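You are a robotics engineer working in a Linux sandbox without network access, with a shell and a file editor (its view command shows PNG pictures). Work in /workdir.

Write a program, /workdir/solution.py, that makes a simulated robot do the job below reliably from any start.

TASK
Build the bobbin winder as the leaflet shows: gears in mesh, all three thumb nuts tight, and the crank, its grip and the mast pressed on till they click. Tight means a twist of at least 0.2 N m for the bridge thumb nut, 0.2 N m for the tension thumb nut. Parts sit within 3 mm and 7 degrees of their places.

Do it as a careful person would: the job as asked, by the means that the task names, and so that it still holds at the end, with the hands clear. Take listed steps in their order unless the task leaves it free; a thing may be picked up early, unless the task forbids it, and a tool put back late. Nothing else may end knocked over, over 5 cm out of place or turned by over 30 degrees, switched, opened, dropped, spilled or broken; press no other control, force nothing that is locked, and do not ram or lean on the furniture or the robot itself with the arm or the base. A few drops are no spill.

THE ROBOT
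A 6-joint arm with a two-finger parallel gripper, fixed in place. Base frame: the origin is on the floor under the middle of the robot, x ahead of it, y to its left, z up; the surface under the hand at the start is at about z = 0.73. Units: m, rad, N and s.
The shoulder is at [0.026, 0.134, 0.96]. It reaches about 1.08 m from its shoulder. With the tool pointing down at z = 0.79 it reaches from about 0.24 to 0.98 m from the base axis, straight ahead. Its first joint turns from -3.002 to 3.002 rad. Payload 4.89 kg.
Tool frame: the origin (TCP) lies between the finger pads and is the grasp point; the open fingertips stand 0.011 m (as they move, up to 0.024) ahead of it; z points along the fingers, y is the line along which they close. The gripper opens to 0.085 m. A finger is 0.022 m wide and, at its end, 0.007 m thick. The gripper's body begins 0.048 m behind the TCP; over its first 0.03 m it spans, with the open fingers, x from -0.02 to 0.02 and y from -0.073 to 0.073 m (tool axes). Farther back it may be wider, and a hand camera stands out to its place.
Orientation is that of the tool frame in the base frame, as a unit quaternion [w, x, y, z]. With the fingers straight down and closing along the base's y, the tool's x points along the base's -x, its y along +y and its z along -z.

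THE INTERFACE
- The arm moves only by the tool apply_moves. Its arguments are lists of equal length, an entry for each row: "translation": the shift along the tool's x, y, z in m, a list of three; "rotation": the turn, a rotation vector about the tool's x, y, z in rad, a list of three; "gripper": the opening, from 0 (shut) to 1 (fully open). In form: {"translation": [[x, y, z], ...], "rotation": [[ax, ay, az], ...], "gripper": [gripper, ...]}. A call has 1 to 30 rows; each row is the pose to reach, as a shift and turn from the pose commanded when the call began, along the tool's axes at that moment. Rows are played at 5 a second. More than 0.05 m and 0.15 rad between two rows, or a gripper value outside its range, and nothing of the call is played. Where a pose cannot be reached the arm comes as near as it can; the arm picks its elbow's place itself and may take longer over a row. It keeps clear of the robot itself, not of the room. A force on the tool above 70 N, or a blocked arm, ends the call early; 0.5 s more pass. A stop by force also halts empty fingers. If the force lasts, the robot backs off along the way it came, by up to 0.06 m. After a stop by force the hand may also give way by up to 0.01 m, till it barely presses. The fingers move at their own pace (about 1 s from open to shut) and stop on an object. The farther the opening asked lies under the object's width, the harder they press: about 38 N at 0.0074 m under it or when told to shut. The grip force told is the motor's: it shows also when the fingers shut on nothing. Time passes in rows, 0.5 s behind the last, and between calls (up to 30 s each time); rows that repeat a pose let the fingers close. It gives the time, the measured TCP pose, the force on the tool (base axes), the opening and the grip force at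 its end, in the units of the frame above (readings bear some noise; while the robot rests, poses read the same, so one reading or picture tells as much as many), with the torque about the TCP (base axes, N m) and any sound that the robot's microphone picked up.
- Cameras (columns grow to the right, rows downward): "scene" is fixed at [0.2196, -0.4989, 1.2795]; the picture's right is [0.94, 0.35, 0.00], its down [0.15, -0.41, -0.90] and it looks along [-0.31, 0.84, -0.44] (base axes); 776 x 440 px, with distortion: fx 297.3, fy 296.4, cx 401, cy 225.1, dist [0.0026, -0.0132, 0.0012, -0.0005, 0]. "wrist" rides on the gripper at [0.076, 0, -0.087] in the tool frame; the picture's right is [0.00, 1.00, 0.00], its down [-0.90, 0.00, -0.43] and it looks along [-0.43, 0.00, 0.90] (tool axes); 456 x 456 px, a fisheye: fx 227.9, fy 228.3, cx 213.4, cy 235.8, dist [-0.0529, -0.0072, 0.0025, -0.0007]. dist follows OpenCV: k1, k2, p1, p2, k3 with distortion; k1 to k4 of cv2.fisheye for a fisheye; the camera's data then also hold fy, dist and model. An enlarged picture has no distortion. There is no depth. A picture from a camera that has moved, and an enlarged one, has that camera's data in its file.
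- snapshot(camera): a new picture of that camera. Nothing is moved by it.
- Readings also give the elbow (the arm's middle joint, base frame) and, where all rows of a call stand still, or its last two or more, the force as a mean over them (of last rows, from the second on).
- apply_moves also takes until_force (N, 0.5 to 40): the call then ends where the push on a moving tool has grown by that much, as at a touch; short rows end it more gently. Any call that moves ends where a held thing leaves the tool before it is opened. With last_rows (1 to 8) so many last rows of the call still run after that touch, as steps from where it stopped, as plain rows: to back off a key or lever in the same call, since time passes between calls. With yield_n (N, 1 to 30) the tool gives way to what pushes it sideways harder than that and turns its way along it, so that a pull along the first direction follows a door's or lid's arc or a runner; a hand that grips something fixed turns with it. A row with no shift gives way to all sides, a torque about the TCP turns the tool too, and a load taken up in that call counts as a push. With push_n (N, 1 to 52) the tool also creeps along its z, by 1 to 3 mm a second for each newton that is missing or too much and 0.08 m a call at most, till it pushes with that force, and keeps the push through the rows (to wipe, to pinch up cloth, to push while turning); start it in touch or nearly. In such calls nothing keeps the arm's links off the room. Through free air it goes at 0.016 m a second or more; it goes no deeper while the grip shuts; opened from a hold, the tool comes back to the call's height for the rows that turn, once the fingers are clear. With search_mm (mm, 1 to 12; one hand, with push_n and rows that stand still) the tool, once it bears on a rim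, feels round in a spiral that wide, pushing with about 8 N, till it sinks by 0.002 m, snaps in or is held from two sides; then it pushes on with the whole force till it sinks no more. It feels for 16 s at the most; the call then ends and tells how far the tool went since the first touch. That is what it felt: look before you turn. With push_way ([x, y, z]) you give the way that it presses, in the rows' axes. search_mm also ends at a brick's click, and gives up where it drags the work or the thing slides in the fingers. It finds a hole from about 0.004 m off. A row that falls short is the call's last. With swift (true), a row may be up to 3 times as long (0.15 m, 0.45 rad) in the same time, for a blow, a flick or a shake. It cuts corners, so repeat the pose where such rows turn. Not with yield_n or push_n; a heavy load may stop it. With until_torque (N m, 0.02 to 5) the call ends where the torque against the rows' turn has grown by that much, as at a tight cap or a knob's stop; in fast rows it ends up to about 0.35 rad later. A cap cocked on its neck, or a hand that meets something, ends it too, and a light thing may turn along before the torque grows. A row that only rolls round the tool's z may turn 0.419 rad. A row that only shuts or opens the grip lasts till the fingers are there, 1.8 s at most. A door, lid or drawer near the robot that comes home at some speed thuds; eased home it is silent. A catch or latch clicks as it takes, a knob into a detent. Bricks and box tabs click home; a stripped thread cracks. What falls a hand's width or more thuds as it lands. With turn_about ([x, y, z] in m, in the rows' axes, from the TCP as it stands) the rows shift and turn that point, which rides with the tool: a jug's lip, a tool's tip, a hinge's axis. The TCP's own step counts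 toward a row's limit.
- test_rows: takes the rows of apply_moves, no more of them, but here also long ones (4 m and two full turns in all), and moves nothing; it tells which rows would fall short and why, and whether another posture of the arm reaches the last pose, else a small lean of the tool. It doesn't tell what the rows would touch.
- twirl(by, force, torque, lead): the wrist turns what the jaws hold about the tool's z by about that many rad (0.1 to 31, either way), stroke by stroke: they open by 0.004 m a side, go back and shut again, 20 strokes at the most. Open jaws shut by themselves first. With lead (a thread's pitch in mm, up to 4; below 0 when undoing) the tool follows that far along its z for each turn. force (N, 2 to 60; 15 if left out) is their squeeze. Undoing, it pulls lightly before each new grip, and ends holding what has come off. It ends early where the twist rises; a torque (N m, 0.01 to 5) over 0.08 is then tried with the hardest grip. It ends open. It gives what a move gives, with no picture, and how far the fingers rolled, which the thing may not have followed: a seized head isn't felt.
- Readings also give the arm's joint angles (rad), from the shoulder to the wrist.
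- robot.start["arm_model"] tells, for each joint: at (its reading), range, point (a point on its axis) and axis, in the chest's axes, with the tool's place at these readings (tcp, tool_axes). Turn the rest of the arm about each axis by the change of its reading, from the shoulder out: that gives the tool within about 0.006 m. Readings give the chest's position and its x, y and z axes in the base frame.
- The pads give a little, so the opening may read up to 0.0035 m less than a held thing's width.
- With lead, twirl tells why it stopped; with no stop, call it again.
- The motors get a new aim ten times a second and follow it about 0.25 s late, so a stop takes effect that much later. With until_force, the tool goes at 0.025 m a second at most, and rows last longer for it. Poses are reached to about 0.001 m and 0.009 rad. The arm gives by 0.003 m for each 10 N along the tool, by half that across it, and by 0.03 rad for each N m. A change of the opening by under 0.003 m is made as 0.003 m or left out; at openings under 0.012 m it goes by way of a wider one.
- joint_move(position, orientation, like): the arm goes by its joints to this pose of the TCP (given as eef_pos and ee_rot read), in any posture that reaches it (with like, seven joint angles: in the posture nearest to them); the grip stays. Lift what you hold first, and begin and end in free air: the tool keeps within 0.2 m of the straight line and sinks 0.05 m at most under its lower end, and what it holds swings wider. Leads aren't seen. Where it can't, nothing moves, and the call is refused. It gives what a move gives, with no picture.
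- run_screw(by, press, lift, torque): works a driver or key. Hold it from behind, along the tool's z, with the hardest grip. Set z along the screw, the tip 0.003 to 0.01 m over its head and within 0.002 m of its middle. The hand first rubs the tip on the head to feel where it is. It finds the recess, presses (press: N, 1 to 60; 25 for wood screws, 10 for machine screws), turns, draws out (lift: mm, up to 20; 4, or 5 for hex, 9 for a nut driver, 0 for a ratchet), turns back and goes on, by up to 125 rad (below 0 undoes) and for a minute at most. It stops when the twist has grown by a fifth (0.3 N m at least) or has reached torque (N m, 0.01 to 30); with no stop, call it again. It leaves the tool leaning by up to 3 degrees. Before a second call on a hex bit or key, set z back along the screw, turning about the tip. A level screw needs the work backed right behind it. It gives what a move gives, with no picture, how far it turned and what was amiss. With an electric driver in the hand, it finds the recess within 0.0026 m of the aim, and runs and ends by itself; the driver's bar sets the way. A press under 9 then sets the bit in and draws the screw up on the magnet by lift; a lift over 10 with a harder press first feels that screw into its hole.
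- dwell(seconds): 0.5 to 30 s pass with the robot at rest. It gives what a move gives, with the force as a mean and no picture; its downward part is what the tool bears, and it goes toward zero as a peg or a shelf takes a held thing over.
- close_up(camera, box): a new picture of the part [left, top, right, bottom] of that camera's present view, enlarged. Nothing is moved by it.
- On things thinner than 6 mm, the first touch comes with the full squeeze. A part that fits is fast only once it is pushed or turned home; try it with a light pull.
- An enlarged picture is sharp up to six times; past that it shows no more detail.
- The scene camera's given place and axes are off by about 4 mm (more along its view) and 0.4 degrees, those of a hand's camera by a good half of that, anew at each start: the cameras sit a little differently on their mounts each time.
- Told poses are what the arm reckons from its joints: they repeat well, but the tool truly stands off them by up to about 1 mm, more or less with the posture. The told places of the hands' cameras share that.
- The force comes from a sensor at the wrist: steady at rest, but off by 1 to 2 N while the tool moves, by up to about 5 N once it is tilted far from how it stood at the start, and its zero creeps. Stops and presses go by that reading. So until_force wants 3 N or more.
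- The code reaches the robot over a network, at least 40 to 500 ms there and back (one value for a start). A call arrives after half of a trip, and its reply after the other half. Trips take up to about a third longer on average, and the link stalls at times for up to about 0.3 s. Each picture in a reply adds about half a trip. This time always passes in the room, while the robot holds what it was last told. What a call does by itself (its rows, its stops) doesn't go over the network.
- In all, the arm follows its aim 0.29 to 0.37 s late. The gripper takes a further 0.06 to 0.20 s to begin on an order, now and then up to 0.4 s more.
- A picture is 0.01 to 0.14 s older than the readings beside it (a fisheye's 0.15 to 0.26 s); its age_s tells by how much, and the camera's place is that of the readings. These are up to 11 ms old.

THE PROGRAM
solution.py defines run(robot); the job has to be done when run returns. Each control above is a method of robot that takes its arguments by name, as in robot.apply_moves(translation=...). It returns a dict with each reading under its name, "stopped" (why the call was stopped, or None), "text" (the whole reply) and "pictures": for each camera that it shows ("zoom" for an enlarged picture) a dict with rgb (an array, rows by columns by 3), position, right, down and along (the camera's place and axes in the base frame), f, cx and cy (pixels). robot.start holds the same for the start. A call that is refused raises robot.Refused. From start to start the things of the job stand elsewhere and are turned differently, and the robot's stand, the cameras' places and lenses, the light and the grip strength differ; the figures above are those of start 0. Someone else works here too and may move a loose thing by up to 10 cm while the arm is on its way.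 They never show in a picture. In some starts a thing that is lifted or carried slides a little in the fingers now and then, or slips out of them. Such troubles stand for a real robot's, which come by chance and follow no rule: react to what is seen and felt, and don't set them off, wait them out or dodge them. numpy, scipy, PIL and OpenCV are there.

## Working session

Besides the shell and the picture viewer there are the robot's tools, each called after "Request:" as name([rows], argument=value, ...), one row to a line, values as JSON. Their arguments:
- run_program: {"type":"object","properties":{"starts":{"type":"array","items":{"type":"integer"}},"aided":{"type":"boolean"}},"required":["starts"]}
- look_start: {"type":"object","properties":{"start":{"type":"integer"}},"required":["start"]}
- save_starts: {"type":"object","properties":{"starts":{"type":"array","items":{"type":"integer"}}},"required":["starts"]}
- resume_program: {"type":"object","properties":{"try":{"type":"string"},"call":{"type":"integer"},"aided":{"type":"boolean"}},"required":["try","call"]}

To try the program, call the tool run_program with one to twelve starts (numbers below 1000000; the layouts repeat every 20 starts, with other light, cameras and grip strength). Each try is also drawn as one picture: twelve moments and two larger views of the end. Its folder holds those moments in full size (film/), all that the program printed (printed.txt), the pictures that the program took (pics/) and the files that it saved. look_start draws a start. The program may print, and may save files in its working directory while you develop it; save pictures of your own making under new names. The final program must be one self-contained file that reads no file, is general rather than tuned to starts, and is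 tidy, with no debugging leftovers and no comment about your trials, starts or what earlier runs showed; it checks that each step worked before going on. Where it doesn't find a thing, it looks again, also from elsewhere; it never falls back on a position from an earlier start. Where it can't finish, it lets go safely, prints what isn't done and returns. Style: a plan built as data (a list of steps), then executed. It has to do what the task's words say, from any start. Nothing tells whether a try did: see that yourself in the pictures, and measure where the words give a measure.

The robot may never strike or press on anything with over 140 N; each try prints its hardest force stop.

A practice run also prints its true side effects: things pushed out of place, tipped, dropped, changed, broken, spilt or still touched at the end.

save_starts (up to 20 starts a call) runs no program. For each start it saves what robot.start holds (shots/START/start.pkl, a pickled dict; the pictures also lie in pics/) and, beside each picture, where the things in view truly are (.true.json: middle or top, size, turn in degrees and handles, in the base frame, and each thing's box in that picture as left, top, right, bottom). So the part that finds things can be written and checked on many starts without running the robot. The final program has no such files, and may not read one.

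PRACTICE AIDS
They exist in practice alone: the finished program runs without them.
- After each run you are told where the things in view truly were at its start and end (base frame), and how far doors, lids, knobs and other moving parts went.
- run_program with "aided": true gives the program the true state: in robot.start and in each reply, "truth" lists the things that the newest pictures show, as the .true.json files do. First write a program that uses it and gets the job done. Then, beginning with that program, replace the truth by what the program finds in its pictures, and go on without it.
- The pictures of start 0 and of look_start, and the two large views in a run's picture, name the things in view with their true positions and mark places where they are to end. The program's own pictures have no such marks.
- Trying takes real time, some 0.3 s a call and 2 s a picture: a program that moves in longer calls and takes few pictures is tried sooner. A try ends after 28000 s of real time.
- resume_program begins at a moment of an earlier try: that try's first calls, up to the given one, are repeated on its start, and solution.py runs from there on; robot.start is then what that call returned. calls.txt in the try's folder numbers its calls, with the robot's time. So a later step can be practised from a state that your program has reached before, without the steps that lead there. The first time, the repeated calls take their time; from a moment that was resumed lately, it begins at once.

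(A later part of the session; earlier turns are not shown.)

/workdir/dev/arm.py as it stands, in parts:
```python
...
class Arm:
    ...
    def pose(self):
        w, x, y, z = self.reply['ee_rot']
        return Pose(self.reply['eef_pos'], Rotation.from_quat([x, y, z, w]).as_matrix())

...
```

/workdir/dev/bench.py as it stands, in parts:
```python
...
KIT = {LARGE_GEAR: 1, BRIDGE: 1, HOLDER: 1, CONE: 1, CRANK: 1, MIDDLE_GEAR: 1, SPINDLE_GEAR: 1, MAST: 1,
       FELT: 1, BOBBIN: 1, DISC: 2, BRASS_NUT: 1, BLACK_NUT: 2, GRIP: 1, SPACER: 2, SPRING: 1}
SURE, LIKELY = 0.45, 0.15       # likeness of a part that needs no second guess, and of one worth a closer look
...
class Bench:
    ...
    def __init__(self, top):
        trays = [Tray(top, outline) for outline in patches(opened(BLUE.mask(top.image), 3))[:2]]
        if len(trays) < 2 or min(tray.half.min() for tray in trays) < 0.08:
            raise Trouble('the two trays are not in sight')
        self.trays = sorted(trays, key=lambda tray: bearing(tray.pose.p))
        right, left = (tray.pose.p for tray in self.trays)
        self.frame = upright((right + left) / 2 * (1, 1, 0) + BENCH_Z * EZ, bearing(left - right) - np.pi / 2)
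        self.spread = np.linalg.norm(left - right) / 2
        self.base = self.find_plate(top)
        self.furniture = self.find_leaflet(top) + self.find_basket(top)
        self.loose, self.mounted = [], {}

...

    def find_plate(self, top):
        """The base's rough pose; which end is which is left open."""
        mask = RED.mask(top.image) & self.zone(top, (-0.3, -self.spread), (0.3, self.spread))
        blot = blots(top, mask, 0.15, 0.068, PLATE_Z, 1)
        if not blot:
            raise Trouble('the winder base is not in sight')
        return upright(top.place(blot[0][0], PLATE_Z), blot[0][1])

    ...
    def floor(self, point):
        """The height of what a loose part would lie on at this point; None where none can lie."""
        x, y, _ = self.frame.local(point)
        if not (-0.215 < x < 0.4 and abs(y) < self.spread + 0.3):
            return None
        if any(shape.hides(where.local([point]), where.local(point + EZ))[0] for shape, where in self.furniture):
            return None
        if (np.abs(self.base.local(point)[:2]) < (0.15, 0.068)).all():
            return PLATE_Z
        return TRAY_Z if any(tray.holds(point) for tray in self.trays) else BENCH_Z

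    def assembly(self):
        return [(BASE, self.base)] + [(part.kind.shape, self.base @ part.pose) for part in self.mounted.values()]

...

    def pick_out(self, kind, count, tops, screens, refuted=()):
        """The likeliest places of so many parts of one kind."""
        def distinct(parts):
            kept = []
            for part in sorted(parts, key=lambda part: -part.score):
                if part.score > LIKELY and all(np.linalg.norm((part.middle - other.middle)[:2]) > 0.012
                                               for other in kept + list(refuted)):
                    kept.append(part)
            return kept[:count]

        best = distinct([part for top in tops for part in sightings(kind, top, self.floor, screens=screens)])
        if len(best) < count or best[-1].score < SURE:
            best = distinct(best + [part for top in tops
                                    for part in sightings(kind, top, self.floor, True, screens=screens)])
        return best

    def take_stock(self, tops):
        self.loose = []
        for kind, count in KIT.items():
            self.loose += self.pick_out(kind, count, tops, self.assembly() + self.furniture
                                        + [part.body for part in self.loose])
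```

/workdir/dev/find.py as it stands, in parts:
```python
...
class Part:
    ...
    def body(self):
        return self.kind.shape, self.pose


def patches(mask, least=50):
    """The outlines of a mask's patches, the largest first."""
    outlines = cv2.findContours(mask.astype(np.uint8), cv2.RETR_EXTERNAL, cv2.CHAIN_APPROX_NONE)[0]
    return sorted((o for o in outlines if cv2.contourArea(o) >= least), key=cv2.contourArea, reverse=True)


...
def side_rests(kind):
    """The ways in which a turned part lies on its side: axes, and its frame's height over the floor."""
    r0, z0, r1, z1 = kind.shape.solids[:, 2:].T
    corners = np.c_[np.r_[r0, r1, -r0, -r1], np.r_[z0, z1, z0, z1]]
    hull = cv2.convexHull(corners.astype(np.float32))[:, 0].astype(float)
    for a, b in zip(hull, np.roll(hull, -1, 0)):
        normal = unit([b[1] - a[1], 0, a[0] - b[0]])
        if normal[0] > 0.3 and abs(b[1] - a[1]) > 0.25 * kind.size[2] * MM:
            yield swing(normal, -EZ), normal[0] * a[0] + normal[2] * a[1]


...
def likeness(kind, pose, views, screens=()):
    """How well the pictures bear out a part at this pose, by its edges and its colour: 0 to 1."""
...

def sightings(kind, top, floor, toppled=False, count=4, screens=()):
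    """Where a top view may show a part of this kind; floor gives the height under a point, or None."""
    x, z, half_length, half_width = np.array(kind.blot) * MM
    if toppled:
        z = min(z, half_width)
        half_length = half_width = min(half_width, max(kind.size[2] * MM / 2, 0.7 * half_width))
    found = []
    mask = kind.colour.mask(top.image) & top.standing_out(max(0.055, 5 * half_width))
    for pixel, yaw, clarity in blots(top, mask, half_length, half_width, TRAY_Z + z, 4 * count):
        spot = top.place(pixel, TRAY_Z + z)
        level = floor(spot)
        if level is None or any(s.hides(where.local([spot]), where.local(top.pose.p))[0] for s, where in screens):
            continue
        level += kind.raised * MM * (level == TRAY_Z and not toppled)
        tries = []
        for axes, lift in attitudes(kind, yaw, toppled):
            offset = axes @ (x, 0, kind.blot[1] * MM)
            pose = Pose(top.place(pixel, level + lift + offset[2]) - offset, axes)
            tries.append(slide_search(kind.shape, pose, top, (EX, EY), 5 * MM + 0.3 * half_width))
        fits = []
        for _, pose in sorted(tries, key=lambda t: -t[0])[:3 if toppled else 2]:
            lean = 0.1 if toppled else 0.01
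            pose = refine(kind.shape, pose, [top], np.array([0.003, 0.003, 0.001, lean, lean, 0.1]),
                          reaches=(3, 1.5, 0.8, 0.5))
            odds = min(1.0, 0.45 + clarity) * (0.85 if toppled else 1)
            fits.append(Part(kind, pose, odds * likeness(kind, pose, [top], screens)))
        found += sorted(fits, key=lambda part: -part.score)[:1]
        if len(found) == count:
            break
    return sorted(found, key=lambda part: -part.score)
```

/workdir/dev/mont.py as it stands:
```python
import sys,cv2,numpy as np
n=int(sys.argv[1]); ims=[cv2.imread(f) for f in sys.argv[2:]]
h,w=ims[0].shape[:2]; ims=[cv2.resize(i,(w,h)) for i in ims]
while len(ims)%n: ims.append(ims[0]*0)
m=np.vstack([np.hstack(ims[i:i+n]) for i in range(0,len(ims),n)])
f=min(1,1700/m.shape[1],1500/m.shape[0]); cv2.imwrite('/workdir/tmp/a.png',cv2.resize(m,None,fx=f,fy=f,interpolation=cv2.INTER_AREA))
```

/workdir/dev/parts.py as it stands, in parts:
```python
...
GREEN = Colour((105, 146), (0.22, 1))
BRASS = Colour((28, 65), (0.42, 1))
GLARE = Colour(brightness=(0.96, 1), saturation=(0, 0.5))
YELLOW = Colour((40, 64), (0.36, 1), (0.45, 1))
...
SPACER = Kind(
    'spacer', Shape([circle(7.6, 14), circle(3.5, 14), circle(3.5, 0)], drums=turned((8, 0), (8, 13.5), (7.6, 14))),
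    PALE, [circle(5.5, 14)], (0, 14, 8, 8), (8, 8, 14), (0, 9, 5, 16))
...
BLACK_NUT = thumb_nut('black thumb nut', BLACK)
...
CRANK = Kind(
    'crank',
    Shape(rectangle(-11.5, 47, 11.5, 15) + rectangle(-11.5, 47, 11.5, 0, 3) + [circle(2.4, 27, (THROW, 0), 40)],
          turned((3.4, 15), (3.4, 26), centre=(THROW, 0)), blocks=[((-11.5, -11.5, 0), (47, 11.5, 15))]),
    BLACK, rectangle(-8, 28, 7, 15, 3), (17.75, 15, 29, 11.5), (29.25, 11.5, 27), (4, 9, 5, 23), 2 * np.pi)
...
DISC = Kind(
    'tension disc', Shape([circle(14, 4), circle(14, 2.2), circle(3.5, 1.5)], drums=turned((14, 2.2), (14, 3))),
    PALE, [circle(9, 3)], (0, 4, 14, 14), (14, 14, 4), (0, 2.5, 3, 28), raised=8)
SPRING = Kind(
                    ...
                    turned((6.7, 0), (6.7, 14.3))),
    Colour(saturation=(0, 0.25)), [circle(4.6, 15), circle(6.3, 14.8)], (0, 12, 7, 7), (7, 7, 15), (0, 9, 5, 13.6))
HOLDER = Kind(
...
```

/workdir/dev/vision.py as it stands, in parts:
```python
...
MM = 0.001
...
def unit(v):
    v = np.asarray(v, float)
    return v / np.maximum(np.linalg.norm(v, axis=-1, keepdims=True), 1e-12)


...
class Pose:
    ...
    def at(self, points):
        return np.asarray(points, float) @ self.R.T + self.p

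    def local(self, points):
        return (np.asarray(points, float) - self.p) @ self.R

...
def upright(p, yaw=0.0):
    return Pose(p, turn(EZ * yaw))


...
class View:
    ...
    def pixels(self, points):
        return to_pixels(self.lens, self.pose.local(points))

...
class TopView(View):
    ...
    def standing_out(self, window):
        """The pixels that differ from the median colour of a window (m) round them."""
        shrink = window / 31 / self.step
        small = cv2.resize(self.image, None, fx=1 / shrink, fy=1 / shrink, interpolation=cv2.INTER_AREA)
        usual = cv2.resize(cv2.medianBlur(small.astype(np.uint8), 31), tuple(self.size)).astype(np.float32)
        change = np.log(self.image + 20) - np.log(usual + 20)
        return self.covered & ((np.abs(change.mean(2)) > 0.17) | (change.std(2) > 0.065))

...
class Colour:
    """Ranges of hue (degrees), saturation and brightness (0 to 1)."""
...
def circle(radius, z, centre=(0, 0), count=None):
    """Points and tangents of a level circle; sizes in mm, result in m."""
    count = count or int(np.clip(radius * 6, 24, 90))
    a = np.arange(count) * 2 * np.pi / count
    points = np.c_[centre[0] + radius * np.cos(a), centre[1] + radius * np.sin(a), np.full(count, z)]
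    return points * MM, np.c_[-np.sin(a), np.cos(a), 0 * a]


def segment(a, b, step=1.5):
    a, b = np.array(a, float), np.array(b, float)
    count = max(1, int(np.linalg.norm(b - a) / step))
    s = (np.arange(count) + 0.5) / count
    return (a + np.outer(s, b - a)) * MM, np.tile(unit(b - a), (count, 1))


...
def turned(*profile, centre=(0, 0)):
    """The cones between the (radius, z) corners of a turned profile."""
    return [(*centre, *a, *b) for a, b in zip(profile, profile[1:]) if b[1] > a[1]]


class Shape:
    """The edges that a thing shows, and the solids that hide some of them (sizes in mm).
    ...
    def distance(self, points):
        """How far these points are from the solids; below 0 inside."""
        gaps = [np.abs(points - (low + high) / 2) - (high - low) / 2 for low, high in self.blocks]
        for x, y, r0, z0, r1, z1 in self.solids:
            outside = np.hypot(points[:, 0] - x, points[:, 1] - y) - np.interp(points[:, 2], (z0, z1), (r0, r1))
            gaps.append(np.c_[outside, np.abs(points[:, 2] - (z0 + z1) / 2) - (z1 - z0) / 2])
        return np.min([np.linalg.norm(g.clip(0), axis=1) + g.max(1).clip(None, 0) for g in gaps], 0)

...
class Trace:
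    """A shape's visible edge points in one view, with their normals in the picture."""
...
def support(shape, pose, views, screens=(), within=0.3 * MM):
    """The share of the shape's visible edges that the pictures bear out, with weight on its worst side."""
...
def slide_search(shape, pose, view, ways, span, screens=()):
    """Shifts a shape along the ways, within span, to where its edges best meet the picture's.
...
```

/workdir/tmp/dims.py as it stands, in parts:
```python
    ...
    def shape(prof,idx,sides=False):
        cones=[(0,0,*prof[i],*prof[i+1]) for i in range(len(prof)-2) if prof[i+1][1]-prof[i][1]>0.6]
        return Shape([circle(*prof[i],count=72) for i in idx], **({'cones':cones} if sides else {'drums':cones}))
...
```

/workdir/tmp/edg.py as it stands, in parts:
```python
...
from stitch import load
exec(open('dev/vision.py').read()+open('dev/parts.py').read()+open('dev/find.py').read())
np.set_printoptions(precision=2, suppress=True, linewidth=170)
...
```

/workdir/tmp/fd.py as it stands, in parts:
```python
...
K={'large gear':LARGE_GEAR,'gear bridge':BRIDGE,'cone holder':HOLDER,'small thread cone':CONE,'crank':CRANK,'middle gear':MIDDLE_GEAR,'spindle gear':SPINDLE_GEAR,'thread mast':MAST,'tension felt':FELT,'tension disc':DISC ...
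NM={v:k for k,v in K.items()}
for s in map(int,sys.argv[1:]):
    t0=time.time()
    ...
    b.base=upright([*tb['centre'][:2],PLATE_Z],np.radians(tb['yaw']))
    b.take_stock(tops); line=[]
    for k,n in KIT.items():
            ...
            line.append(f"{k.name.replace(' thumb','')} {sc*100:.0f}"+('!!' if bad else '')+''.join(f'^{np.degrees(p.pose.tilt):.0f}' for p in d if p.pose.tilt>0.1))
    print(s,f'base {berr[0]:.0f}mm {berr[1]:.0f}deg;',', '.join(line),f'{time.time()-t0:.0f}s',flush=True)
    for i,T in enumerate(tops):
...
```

View /workdir/tmp/a.png

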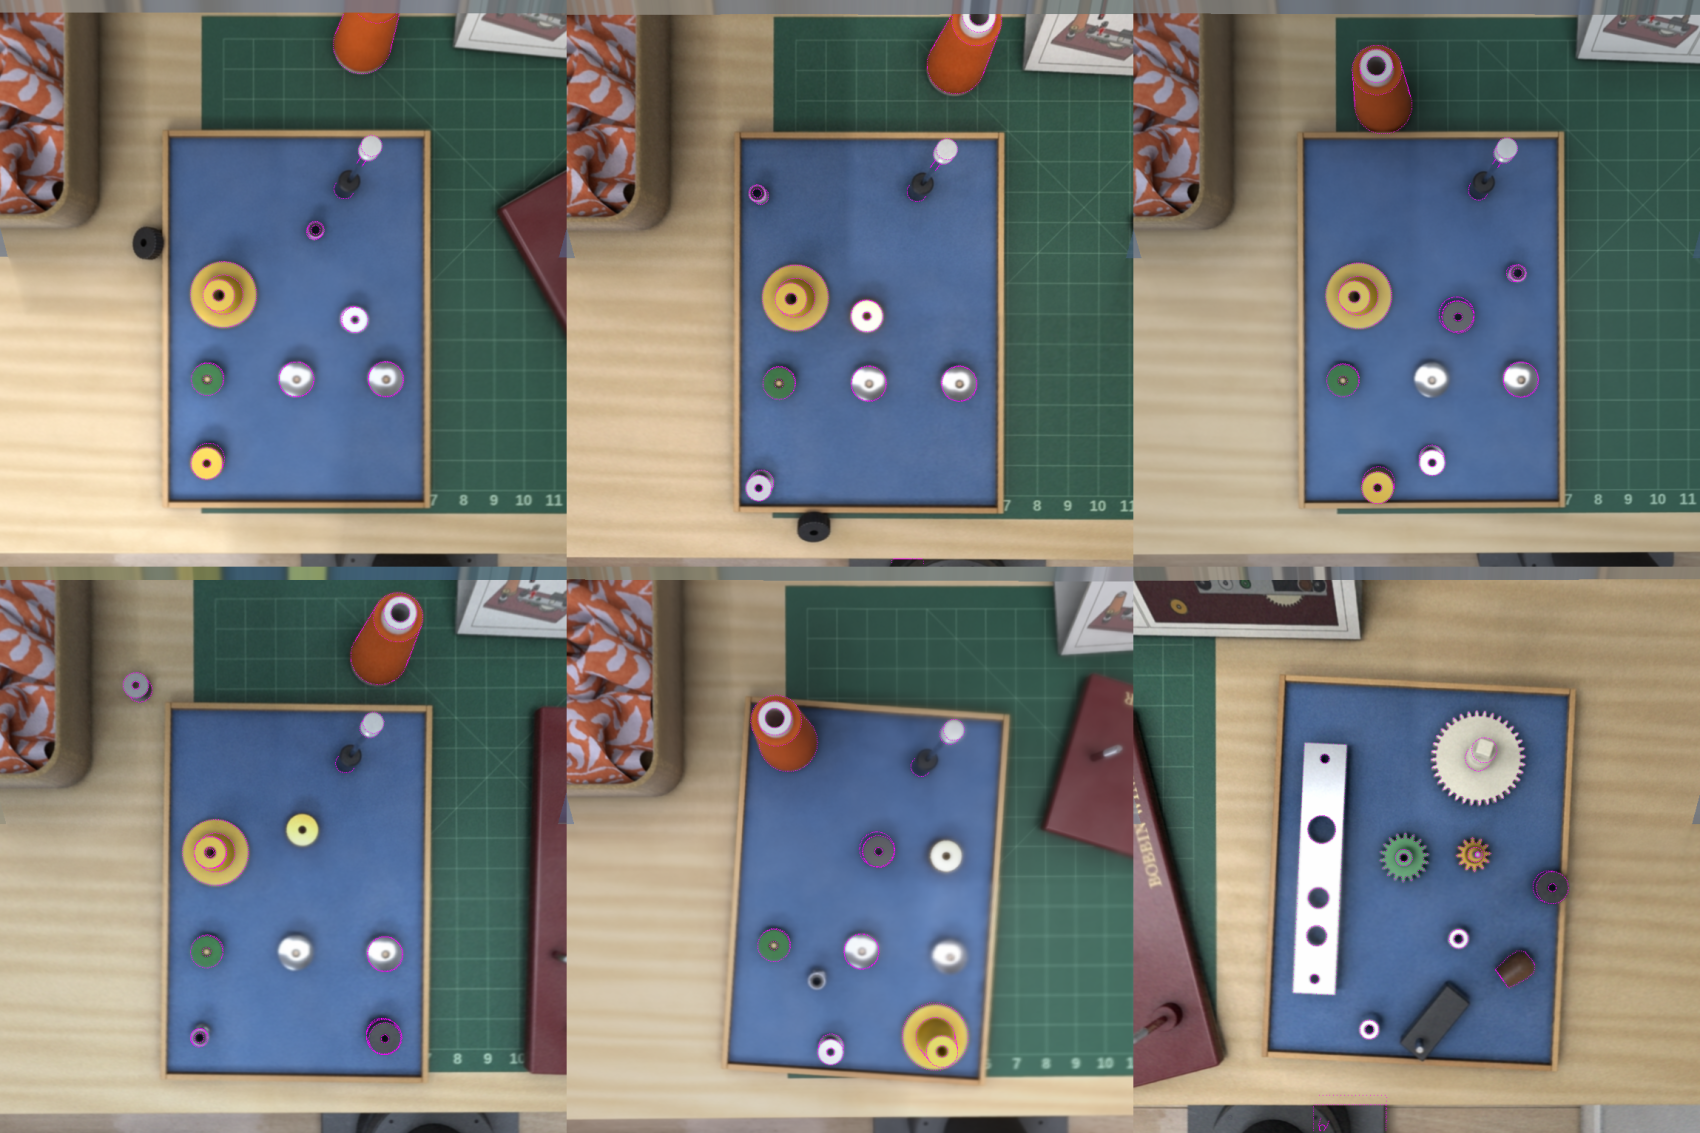

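```bash
cd /workdir; python3 - <<'E'
s=open('dev/bench.py').read()
a=s.index("    def pick_out")
s=s[:a]+'''    def take_stock(self, tops, wanted):
        """Adds the likeliest sightings of the wanted kinds (a list) to the loose parts."""
        known, seen, added = list(self.loose), [], []
        screens = self.assembly() + self.furniture + [part.body for part in known]
        kinds = list(dict.fromkeys(wanted))
        for toppled in (False, True):
            seen += [(part, top.pose.p) for kind in kinds for top in tops
                     for part in sightings(kind, top, self.floor, toppled, screens=screens)]
            left, added = list(wanted), []
            for part, eye in sorted(seen, key=lambda s: -s[0].score):
                if (part.kind in left and part.score > LIKELY
                        and not any(part.covers(other, eye) or other.covers(part, eye) for other in known + added)
                        and not any(part.kind is other.kind and part.covers(other, eye) for other in self.refuted)):
                    left.remove(part.kind)
                    added.append(part)
            kinds = list(dict.fromkeys(left + [part.kind for part in added if part.score < SURE]))
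            screens = screens + [part.body for part in added if part.kind not in kinds]
        self.loose = known + added
'''
s=s.replace('''        self.spread = np.linalg.norm(left - right) / 2
''','''        self.spread = np.linalg.norm(left - right) / 2
        self.front = self.find_front(top)
''')
s=s.replace('''    def find_plate(''','''    def find_front(self, top):
        """A frame on the bench's front edge, with x across the bench."""
        edge = Shape([segment((0, -600, 0), (0, 600, 0), 8)])
        guesses = [self.frame @ upright((-0.21, 0, 0), yaw) for yaw in np.arange(-0.08, 0.08, 0.005)]
        return max((slide_search(edge, guess, top, [guess.R[:, 0]], 0.04) for guess in guesses), key=lambda t: t[0])[1]

    def find_plate(''')
s=s.replace('''        x, y, _ = self.frame.local(point)
        if not (-0.215 < x < 0.4 and abs(y) < self.spread + 0.3):''','''        x, y, _ = self.front.local(point)
        if not (0 < x < 0.6 and abs(y) < self.spread + 0.3):''')
s=s.replace("self.loose, self.mounted = [], {}","self.loose, self.refuted, self.mounted = [], [], {}")
a=s.index("KIT = {"); b=s.index("SURE,")
s=s[:a]+s[b:]
open('dev/bench.py','w').write(s)
s=open('dev/find.py').read()
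s=s.replace('''        return self.kind.shape, self.pose
''','''        return self.kind.shape, self.pose

    def covers(self, other, eye):
        """Whether an eye sees the other part's patch of colour in line with this part."""
        spot = other.pose.at([other.kind.blot[0] * MM, 0, other.kind.blot[1] * MM])
        line = spot + np.outer(np.arange(-0.13, 0.13, 0.002), unit(eye - spot))
        return self.kind.shape.distance(self.pose.local(line)).min() < 2 * MM
''')
s=s.replace("lean = 0.1 if toppled else 0.01","lean = 0.1 if toppled or kind is CRANK else 0.015")
open('dev/find.py','w').write(s)
s=open('dev/parts.py').read()
s=s.replace("Shape([circle(14, 4), circle(14, 2.2), circle(3.5, 1.5)], drums=turned((14, 2.2), (14, 3)))","Shape([circle(14, 4), circle(14, 2.2)], drums=turned((14, 2), (14, 4)) + turned((7, 0), (7, 2)))")
s=s.replace("    'tension disc', Shape(","    'tension disc',\n    Shape(")
open('dev/parts.py','w').write(s)
s=open('tmp/fd.py').read()
s=s.replace("NM={","KIT={k:2 if k in (SPACER,BLACK_NUT,DISC) else 1 for k in K.values()}\nNM={").replace("b.take_stock(tops)","b.take_stock(tops,[k for k,n in KIT.items() for _ in range(n)])")
s=s.replace("f'base {berr[0]:.0f}mm {berr[1]:.0f}deg;'","f'front {np.degrees(b.front.yaw):.1f} {b.frame.local(b.front.p)[0]:.3f};'")
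open('tmp/fd.py','w').write(s)
E
(python3 tmp/fd.py 0 1 2 3 4 5 6 7 8 9 > tmp/o1 2>&1 & python3 tmp/fd.py 10 11 12 13 14 15 16 17 18 > tmp/o2 2>&1; wait); cat tmp/o1 tmp/o2
```

```text
0 front 45.2 -0.197; felt 35, tension disc 29, black nut 50^8, crank grip 29^83 13s
1 front 45.2 -0.197; crank 26^8, tension disc 42, brass nut 47^29, crank grip 42^91 14s
2 front 44.8 -0.200; spindle gear 37, black nut 33!!^97, crank grip 29^86 17s
3 front 44.8 -0.194; tension disc 34, brass nut 32^23, crank grip 53^93 12s
4 front 44.9 -0.212; crank 41^11, black nut 31!!^81, crank grip 36^90 13s
5 front 45.1 -0.210; crank 54^6, tension disc 36, crank grip 52^87 8s
6 front 45.0 -0.207; tension disc 30, brass nut 48^28, crank grip 48^90 8s
7 front 45.0 -0.205; thread cone 22, tension disc 33, brass nut 27^24, black nut 47^6, crank grip 35 9s
8 front 45.1 -0.205; crank 57^6, black nut 60!!^120, crank grip 37^92, spring 63^17 10s
9 front 45.1 -0.205; tension disc 31^28, crank grip 43^84 10s
10 front 45.0 -0.197; thread cone 27, crank 59^7, tension disc 27^19, brass nut 0!!, crank grip 30 15s
11 front 45.0 -0.197; tension disc 31, crank grip 28^89 10s
12 front 45.4 -0.197; tension disc 30, crank grip 38 10s
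13 front 45.2 -0.194; crank 60^7, tension disc 29, brass nut 26, crank grip 30^82, spring 46^22 13s
14 front 45.1 -0.205; tension disc 31, brass nut 0!!, crank grip 53^89 14s
15 front 45.3 -0.200; tension disc 32, brass nut 66^6, crank grip 58^92 11s
16 front 44.8 -0.200; tension disc 25!!^105, crank grip 38 7s
17 front 45.3 -0.194; felt 36, tension disc 17!!^10^92, brass nut 15^16, black nut 41, crank grip 35^99 12s
18 front 45.0 -0.194; crank 50^6, felt 40, tension disc 38, brass nut 64^7, crank grip 40^113 7s
```

```bash
cd /workdir
cat > tmp/fd2.py <<'E'
src=open('tmp/fd.py').read().split("    b.take_stock")[0].replace("for s in map(int,sys.argv[1:]):","for s,kn in ((2,'BLACK_NUT'),(8,'BLACK_NUT'),(4,'BLACK_NUT'),(14,'BRASS_NUT'),(17,'BRASS_NUT'),(17,'DISC'),(16,'DISC'),(0,'DISC'),(1,'CRANK')):")
exec(src+'''
    k=globals()[kn]; print(s,kn,[(np.round(b.front.local(t['centre'])[:2],3).tolist(),t['tilt']) for t in L[0][3] if t['name']==NM[k]])
    for top in (False,True):
      for T in tops:
        for p in sightings(k,T,b.floor,top,screens=b.assembly()+b.furniture)[:2]:
            if p.score>0.12: print('   ',int(top),np.round(b.front.local(p.middle),3).tolist(),f'sc {p.score:.2f} sup {support(k.shape,p.pose,[T]):.2f} lik {likeness(k,p.pose,[T]):.2f} tilt {np.degrees(p.pose.tilt):.0f} n {len(Trace(T,*p.body).local)}')
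''')
E
python3 tmp/fd2.py
```

```text
2 BLACK_NUT [([0.322, -0.396], 0), ([0.258, 0.427], 30)]
    0 [0.325, -0.395, 0.014] sc 0.38 sup 0.38 lik 0.38 tilt 1 n 153
    0 [0.261, 0.427, 0.007] sc 0.27 sup 0.27 lik 0.27 tilt 1 n 141
    0 [-0.01, 0.23, 0.007] sc 0.16 sup 0.16 lik 0.16 tilt 0 n 48
    1 [-0.006, -0.249, 0.012] sc 0.33 sup 0.39 lik 0.39 tilt 97 n 129
    1 [-0.007, 0.299, 0.013] sc 0.30 sup 0.35 lik 0.35 tilt 89 n 40
    1 [-0.008, 0.232, 0.01] sc 0.23 sup 0.26 lik 0.26 tilt 32 n 41
8 BLACK_NUT [([0.153, -0.376], 0), ([0.036, 0.352], 30)]
    0 [0.152, -0.379, 0.014] sc 0.60 sup 0.60 lik 0.60 tilt 2 n 140
    0 [0.037, 0.35, 0.007] sc 0.26 sup 0.26 lik 0.26 tilt 2 n 155
    1 [-0.007, -0.234, 0.012] sc 0.32 sup 0.38 lik 0.38 tilt 99 n 112
    1 [0.245, -0.214, 0.016] sc 0.13 sup 0.24 lik 0.15 tilt 36 n 154
    1 [0.442, 0.374, 0.014] sc 0.31 sup 0.37 lik 0.37 tilt 81 n 118
    1 [0.435, 0.251, 0.014] sc 0.23 sup 0.27 lik 0.27 tilt 84 n 120
4 BLACK_NUT [([0.171, -0.379], 0), ([0.033, 0.318], 28)]
    0 [0.173, -0.382, 0.014] sc 0.57 sup 0.57 lik 0.57 tilt 1 n 140
    0 [-0.007, -0.253, 0.007] sc 0.16 sup 0.16 lik 0.16 tilt 3 n 137
    0 [0.037, 0.315, 0.007] sc 0.30 sup 0.30 lik 0.30 tilt 1 n 154
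    0 [-0.007, 0.248, 0.007] sc 0.18 sup 0.18 lik 0.18 tilt 0 n 51
    1 [0.124, -0.359, 0.021] sc 0.23 sup 0.28 lik 0.28 tilt 88 n 134
    1 [-0.005, -0.259, 0.013] sc 0.16 sup 0.19 lik 0.19 tilt 90 n 133
    1 [0.441, 0.385, 0.014] sc 0.31 sup 0.37 lik 0.37 tilt 81 n 110
    1 [-0.004, 0.293, 0.013] sc 0.29 sup 0.34 lik 0.34 tilt 85 n 40
14 BRASS_NUT []
    0 [0.308, -0.393, 0.015] sc 0.16 sup 0.22 lik 0.16 tilt 1 n 154
    0 [0.238, 0.307, 0.014] sc 0.59 sup 0.74 lik 0.74 tilt 1 n 122
    1 [0.307, -0.393, 0.02] sc 0.18 sup 0.26 lik 0.22 tilt 91 n 146
    1 [0.216, 0.314, 0.02] sc 0.14 sup 0.21 lik 0.21 tilt 91 n 132
    1 [0.237, 0.288, 0.02] sc 0.13 sup 0.20 lik 0.20 tilt 93 n 132
17 BRASS_NUT []
    0 [0.208, -0.357, 0.014] sc 0.13 sup 0.16 lik 0.13 tilt 2 n 139
    0 [0.067, 0.246, 0.014] sc 0.22 sup 0.28 lik 0.28 tilt 3 n 154
    0 [0.147, 0.31, 0.014] sc 0.14 sup 0.36 lik 0.19 tilt 2 n 140
    1 [0.247, -0.243, 0.02] sc 0.26 sup 0.31 lik 0.31 tilt 82 n 127
    1 [0.281, -0.243, 0.021] sc 0.26 sup 0.36 lik 0.30 tilt 82 n 125
    1 [0.149, 0.31, 0.021] sc 0.20 sup 0.52 lik 0.27 tilt 11 n 137
    1 [0.142, 0.239, 0.018] sc 0.15 sup 0.38 lik 0.19 tilt 16 n 138
17 DISC [([0.144, 0.308], 0), ([0.139, 0.237], 0)]
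    0 [0.427, -0.265, 0.002] sc 0.17 sup 0.16 lik 0.12 tilt 0 n 99
    0 [0.087, -0.283, 0.017] sc 0.12 sup 0.16 lik 0.12 tilt 0 n 137
    0 [0.23, 0.297, 0.017] sc 0.29 sup 0.39 lik 0.29 tilt 0 n 168
    0 [0.148, 0.31, 0.017] sc 0.19 sup 0.25 lik 0.19 tilt 1 n 145
    1 [0.248, -0.246, 0.021] sc 0.22 sup 0.37 lik 0.28 tilt 90 n 104
    1 [0.04, -0.165, 0.006] sc 0.18 sup 0.28 lik 0.21 tilt 29 n 131
    1 [0.067, 0.334, 0.013] sc 0.20 sup 0.31 lik 0.24 tilt 28 n 131
    1 [0.001, 0.155, 0.014] sc 0.17 sup 0.27 lik 0.21 tilt 92 n 60
16 DISC [([0.156, 0.292], 0), ([0.171, 0.222], 0)]
    0 [0.167, 0.22, 0.017] sc 0.36 sup 0.48 lik 0.36 tilt 1 n 140
    0 [0.152, 0.291, 0.017] sc 0.22 sup 0.29 lik 0.22 tilt 1 n 145
    1 [0.284, -0.238, 0.021] sc 0.28 sup 0.47 lik 0.35 tilt 96 n 101
    1 [0.038, -0.282, 0.006] sc 0.15 sup 0.23 lik 0.18 tilt 31 n 130
    1 [0.443, 0.373, 0.006] sc 0.40 sup 0.69 lik 0.52 tilt 20 n 85
    1 [0.218, 0.38, 0.013] sc 0.17 sup 0.27 lik 0.20 tilt 26 n 131
0 DISC [([0.152, 0.31], 0), ([0.151, 0.238], 0)]
    0 [0.147, 0.235, 0.017] sc 0.44 sup 0.59 lik 0.44 tilt 1 n 138
    0 [0.148, 0.307, 0.017] sc 0.29 sup 0.38 lik 0.29 tilt 1 n 143
    1 [0.283, -0.236, 0.021] sc 0.28 sup 0.48 lik 0.36 tilt 94 n 101
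    1 [0.091, -0.155, 0.014] sc 0.18 sup 0.28 lik 0.21 tilt 98 n 130
    1 [0.146, 0.307, 0.013] sc 0.27 sup 0.50 lik 0.37 tilt 22 n 144
    1 [0.348, 0.245, 0.021] sc 0.22 sup 0.35 lik 0.26 tilt 97 n 104
1 CRANK []
    0 [-0.004, -0.249, 0.014] sc 0.26 sup 0.29 lik 0.29 tilt 8 n 139
    0 [0.41, -0.209, 0.012] sc 0.22 sup 0.20 lik 0.20 tilt 7 n 188
```

```bash
cd /workdir; python3 - <<'E'
s=open('dev/parts.py').read()
s=s.replace("Shape([circle(14, 4), circle(14, 2.2)], drums=turned((14, 2), (14, 4)) + turned((7, 0), (7, 2)))","Shape([circle(14, 3.6), circle(3.5, 2, count=12)], drums=turned((14, 0), (14, 2)))")
s=s.replace("PALE, [circle(9, 3)]","STEEL, [circle(9, 3)]").replace("Colour(saturation=(0, 0.25)), [circle(4.6","STEEL, [circle(4.6")
s=s.replace("IVORY =","STEEL = Colour(saturation=(0, 0.28))\nIVORY =")
open('dev/parts.py','w').write(s)
s=open('dev/find.py').read()
s=s.replace('''    if toppled:
        z = min(z, half_width)
        half_length = half_width = min(half_width, max(kind.size[2] * MM / 2, 0.7 * half_width))
''','''    z = min(z, half_width) if toppled else z
''')
s=s.replace("abs(b[1] - a[1]) > 0.25 * kind.size[2] * MM","abs(b[1] - a[1]) > max(5, 0.25 * kind.size[2]) * MM")
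s=s.replace("        found += sorted(fits, key=lambda part: -part.score)[:1]\n","        found += sorted((part for part in fits if floor(part.middle)), key=lambda part: -part.score)[:1]\n")
s=s.replace("toppled=False, count=4,","toppled=False, count=5,")
open('dev/find.py','w').write(s)
s=open('dev/bench.py').read()
s=s.replace("if not (0 < x < 0.6","if not (0.006 < x < 0.6")
open('dev/bench.py','w').write(s)
E
sed -i "s/((2,'BLACK_NUT').*):\")/((2,'BLACK_NUT'),(8,'BLACK_NUT'),(17,'BRASS_NUT'),(1,'CRANK')):\")/" tmp/fd2.py; python3 tmp/fd2.py
(python3 tmp/fd.py 0 1 2 3 4 5 6 7 8 9 > tmp/o1 2>&1 & python3 tmp/fd.py 10 11 12 13 14 15 16 17 18 > tmp/o2 2>&1; wait); cat tmp/o1 tmp/o2 | cut -d';' -f2
```

```text
2 BLACK_NUT [([0.322, -0.396], 0), ([0.258, 0.427], 30)]
    0 [0.325, -0.395, 0.014] sc 0.38 sup 0.38 lik 0.38 tilt 1 n 153
    0 [0.07, -0.412, 0.014] sc 0.17 sup 0.18 lik 0.18 tilt 1 n 154
    0 [0.261, 0.427, 0.007] sc 0.27 sup 0.27 lik 0.27 tilt 1 n 141
    1 [0.324, -0.394, 0.018] sc 0.33 sup 0.39 lik 0.39 tilt 3 n 154
    1 [0.071, -0.41, 0.018] sc 0.18 sup 0.24 lik 0.24 tilt 14 n 154
    1 [0.261, 0.427, 0.009] sc 0.51 sup 0.60 lik 0.60 tilt 28 n 155
    1 [0.437, 0.377, 0.014] sc 0.30 sup 0.36 lik 0.36 tilt 80 n 114
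8 BLACK_NUT [([0.153, -0.376], 0), ([0.036, 0.352], 30)]
    0 [0.152, -0.379, 0.014] sc 0.60 sup 0.60 lik 0.60 tilt 2 n 140
    0 [0.246, -0.214, 0.014] sc 0.13 sup 0.19 lik 0.13 tilt 1 n 140
    0 [0.037, 0.35, 0.007] sc 0.26 sup 0.26 lik 0.26 tilt 2 n 155
    1 [0.152, -0.38, 0.018] sc 0.47 sup 0.55 lik 0.55 tilt 15 n 129
    1 [0.13, -0.29, 0.02] sc 0.32 sup 0.39 lik 0.39 tilt 90 n 137
    1 [0.036, 0.35, 0.009] sc 0.52 sup 0.61 lik 0.61 tilt 28 n 155
    1 [0.442, 0.374, 0.014] sc 0.31 sup 0.36 lik 0.36 tilt 81 n 120
17 BRASS_NUT []
    0 [0.208, -0.357, 0.014] sc 0.13 sup 0.16 lik 0.13 tilt 2 n 139
    0 [0.068, 0.245, 0.015] sc 0.22 sup 0.29 lik 0.29 tilt 4 n 154
    0 [0.067, 0.246, 0.014] sc 0.22 sup 0.28 lik 0.28 tilt 3 n 154
    1 [0.259, -0.243, 0.021] sc 0.25 sup 0.37 lik 0.37 tilt 82 n 113
    1 [0.207, -0.243, 0.021] sc 0.23 sup 0.35 lik 0.35 tilt 82 n 110
    1 [0.067, 0.243, 0.017] sc 0.17 sup 0.27 lik 0.27 tilt 25 n 141
    1 [0.067, 0.243, 0.017] sc 0.17 sup 0.26 lik 0.26 tilt 25 n 142
1 CRANK []
    0 [0.12, -0.129, 0.014] sc 0.16 sup 0.19 lik 0.19 tilt 2 n 188
    0 [0.147, -0.126, 0.013] sc 0.16 sup 0.19 lik 0.18 tilt 8 n 182
 felt 35, black nut 50^8, crank grip 32^97 14s
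 crank 16, brass nut 55^25, crank grip 42^91 16s
 spindle gear 37, black nut 38^28, crank grip 29^86 15s
 brass nut 28^9, crank grip 53^93 12s
 crank 31^13, black nut 53^26, crank grip 36^90 15s
 crank 54^6, crank grip 52^87 12s
 brass nut 51^24, crank grip 48^90 13s
 thread cone 22, brass nut 64^30, black nut 47^6, crank grip 35 15s
 crank 57^6, black nut 52^28, crank grip 37^92 14s
 tension disc 47^19, crank grip 43^84, spring 43^7 12s
 thread cone 27, crank 59^7, tension disc 43^19, brass nut 0!!, crank grip 30 13s
 crank grip 28^89 12s
 crank grip 38 11s
 thread cone 0!!, crank 60^7, tension disc 68!!, brass nut 20, crank grip 30^82, spring 46^22 12s
 brass nut 35, crank grip 53^89 14s
 brass nut 66^6, crank grip 58^92 13s
 tension disc 40, crank grip 38 12s
 felt 37^25, tension disc 37!!, brass nut 0!!, black nut 28!!^82, crank grip 35^99 17s
 crank 50^6, felt 40, brass nut 64^7, crank grip 40^113 12s
```

```bash
cd /workdir; cat > tmp/fd3.py <<'E'
src=open('tmp/fd.py').read().split("    b.take_stock")[0].replace("for s in map(int,sys.argv[1:]):","ims=[]\nfor s,kn,i,xy in ((1,'CRANK',0,(.06,-.3)),(17,'BRASS_NUT',1,(.23,.24)),(10,'BRASS_NUT',1,(.2,.24)),(13,'BRASS_NUT',1,(.25,.3))):")
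exec(src+'''
    k=globals()[kn]; T=tops[i]; c=T.pixels(b.front.at([*xy,.02]))
    mask=k.colour.mask(T.image)*1.0+T.standing_out(max(0.055,5*k.blot[3]*MM))*2.0
    m=np.dstack([(mask%2)*255,(mask>=2)*255,mask*0]).astype('f4')
    ims.append(np.vstack([cv2.resize(cv2.getRectSubPix(x,(180,180),tuple(c)),(360,360)) for x in (T.image,m)]))
''')
cv2.imwrite('tmp/a.png',np.hstack(ims).astype('u1')[...,::-1])
E
python3 tmp/fd3.py
```

```text
(no output)
```

View /workdir/tmp/a.png

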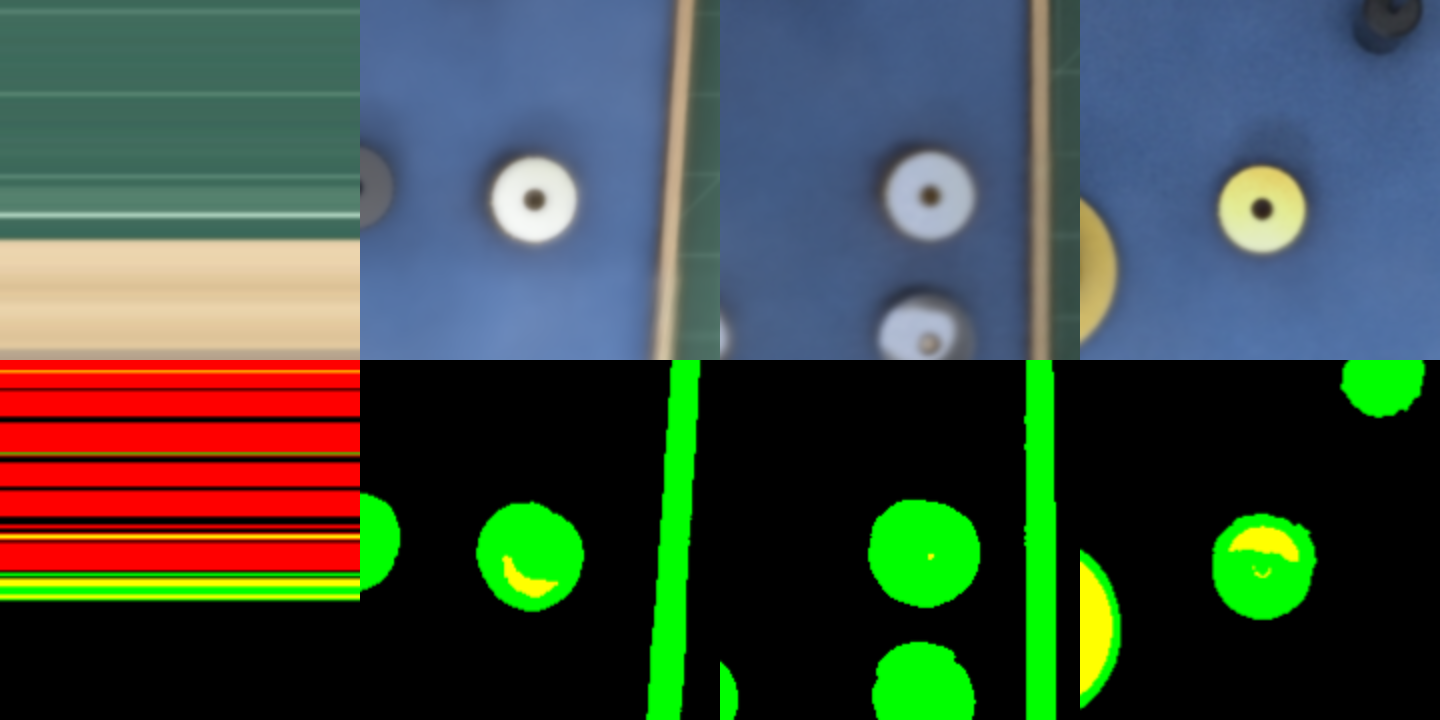

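```bash
cd /workdir; python3 - <<'E'
s=open('dev/parts.py').read()
s=s.replace("BRASS = Colour((28, 65), (0.42, 1))","BRASS = Colour((28, 80), (0.42, 1))").replace("GLARE = Colour(brightness=(0.96, 1), saturation=(0, 0.5))","GLARE = Colour(saturation=(0, 0.45), brightness=(0.66, 1))")
open('dev/parts.py','w').write(s)
s=open('dev/bench.py').read()
s=s.replace("key=lambda s: -s[0].score)","key=lambda s: -s[0].score * s[0].radius ** 0.3)")
open('dev/bench.py','w').write(s)
E
sed -i "s/for s,kn,i,xy in .*):\")/for s,kn,j,xy in ((1,'CRANK',0,(.06,-.3)),(4,'CRANK',0,(.04,-.15)),(0,'GRIP',0,(.06,-.39)),(2,'GRIP',0,(.06,-.41))):\")/; s/T=tops\[i\]/T=tops[j]/" tmp/fd3.py; python3 tmp/fd3.py
(python3 tmp/fd.py 0 1 2 3 4 5 6 7 8 9 > tmp/o1 2>&1 & python3 tmp/fd.py 10 11 12 13 14 15 16 17 18 > tmp/o2 2>&1; wait); cat tmp/o1 tmp/o2 | grep '!!'
```

```text
13 front 45.2 -0.194; thread cone 0!!, crank 60^7, tension disc 68!!, crank grip 30^82, spring 46^22 14s
17 front 45.3 -0.194; felt 37^25, tension disc 37!!, brass nut 41^7, black nut 28!!^82, crank grip 35^99 15s
```

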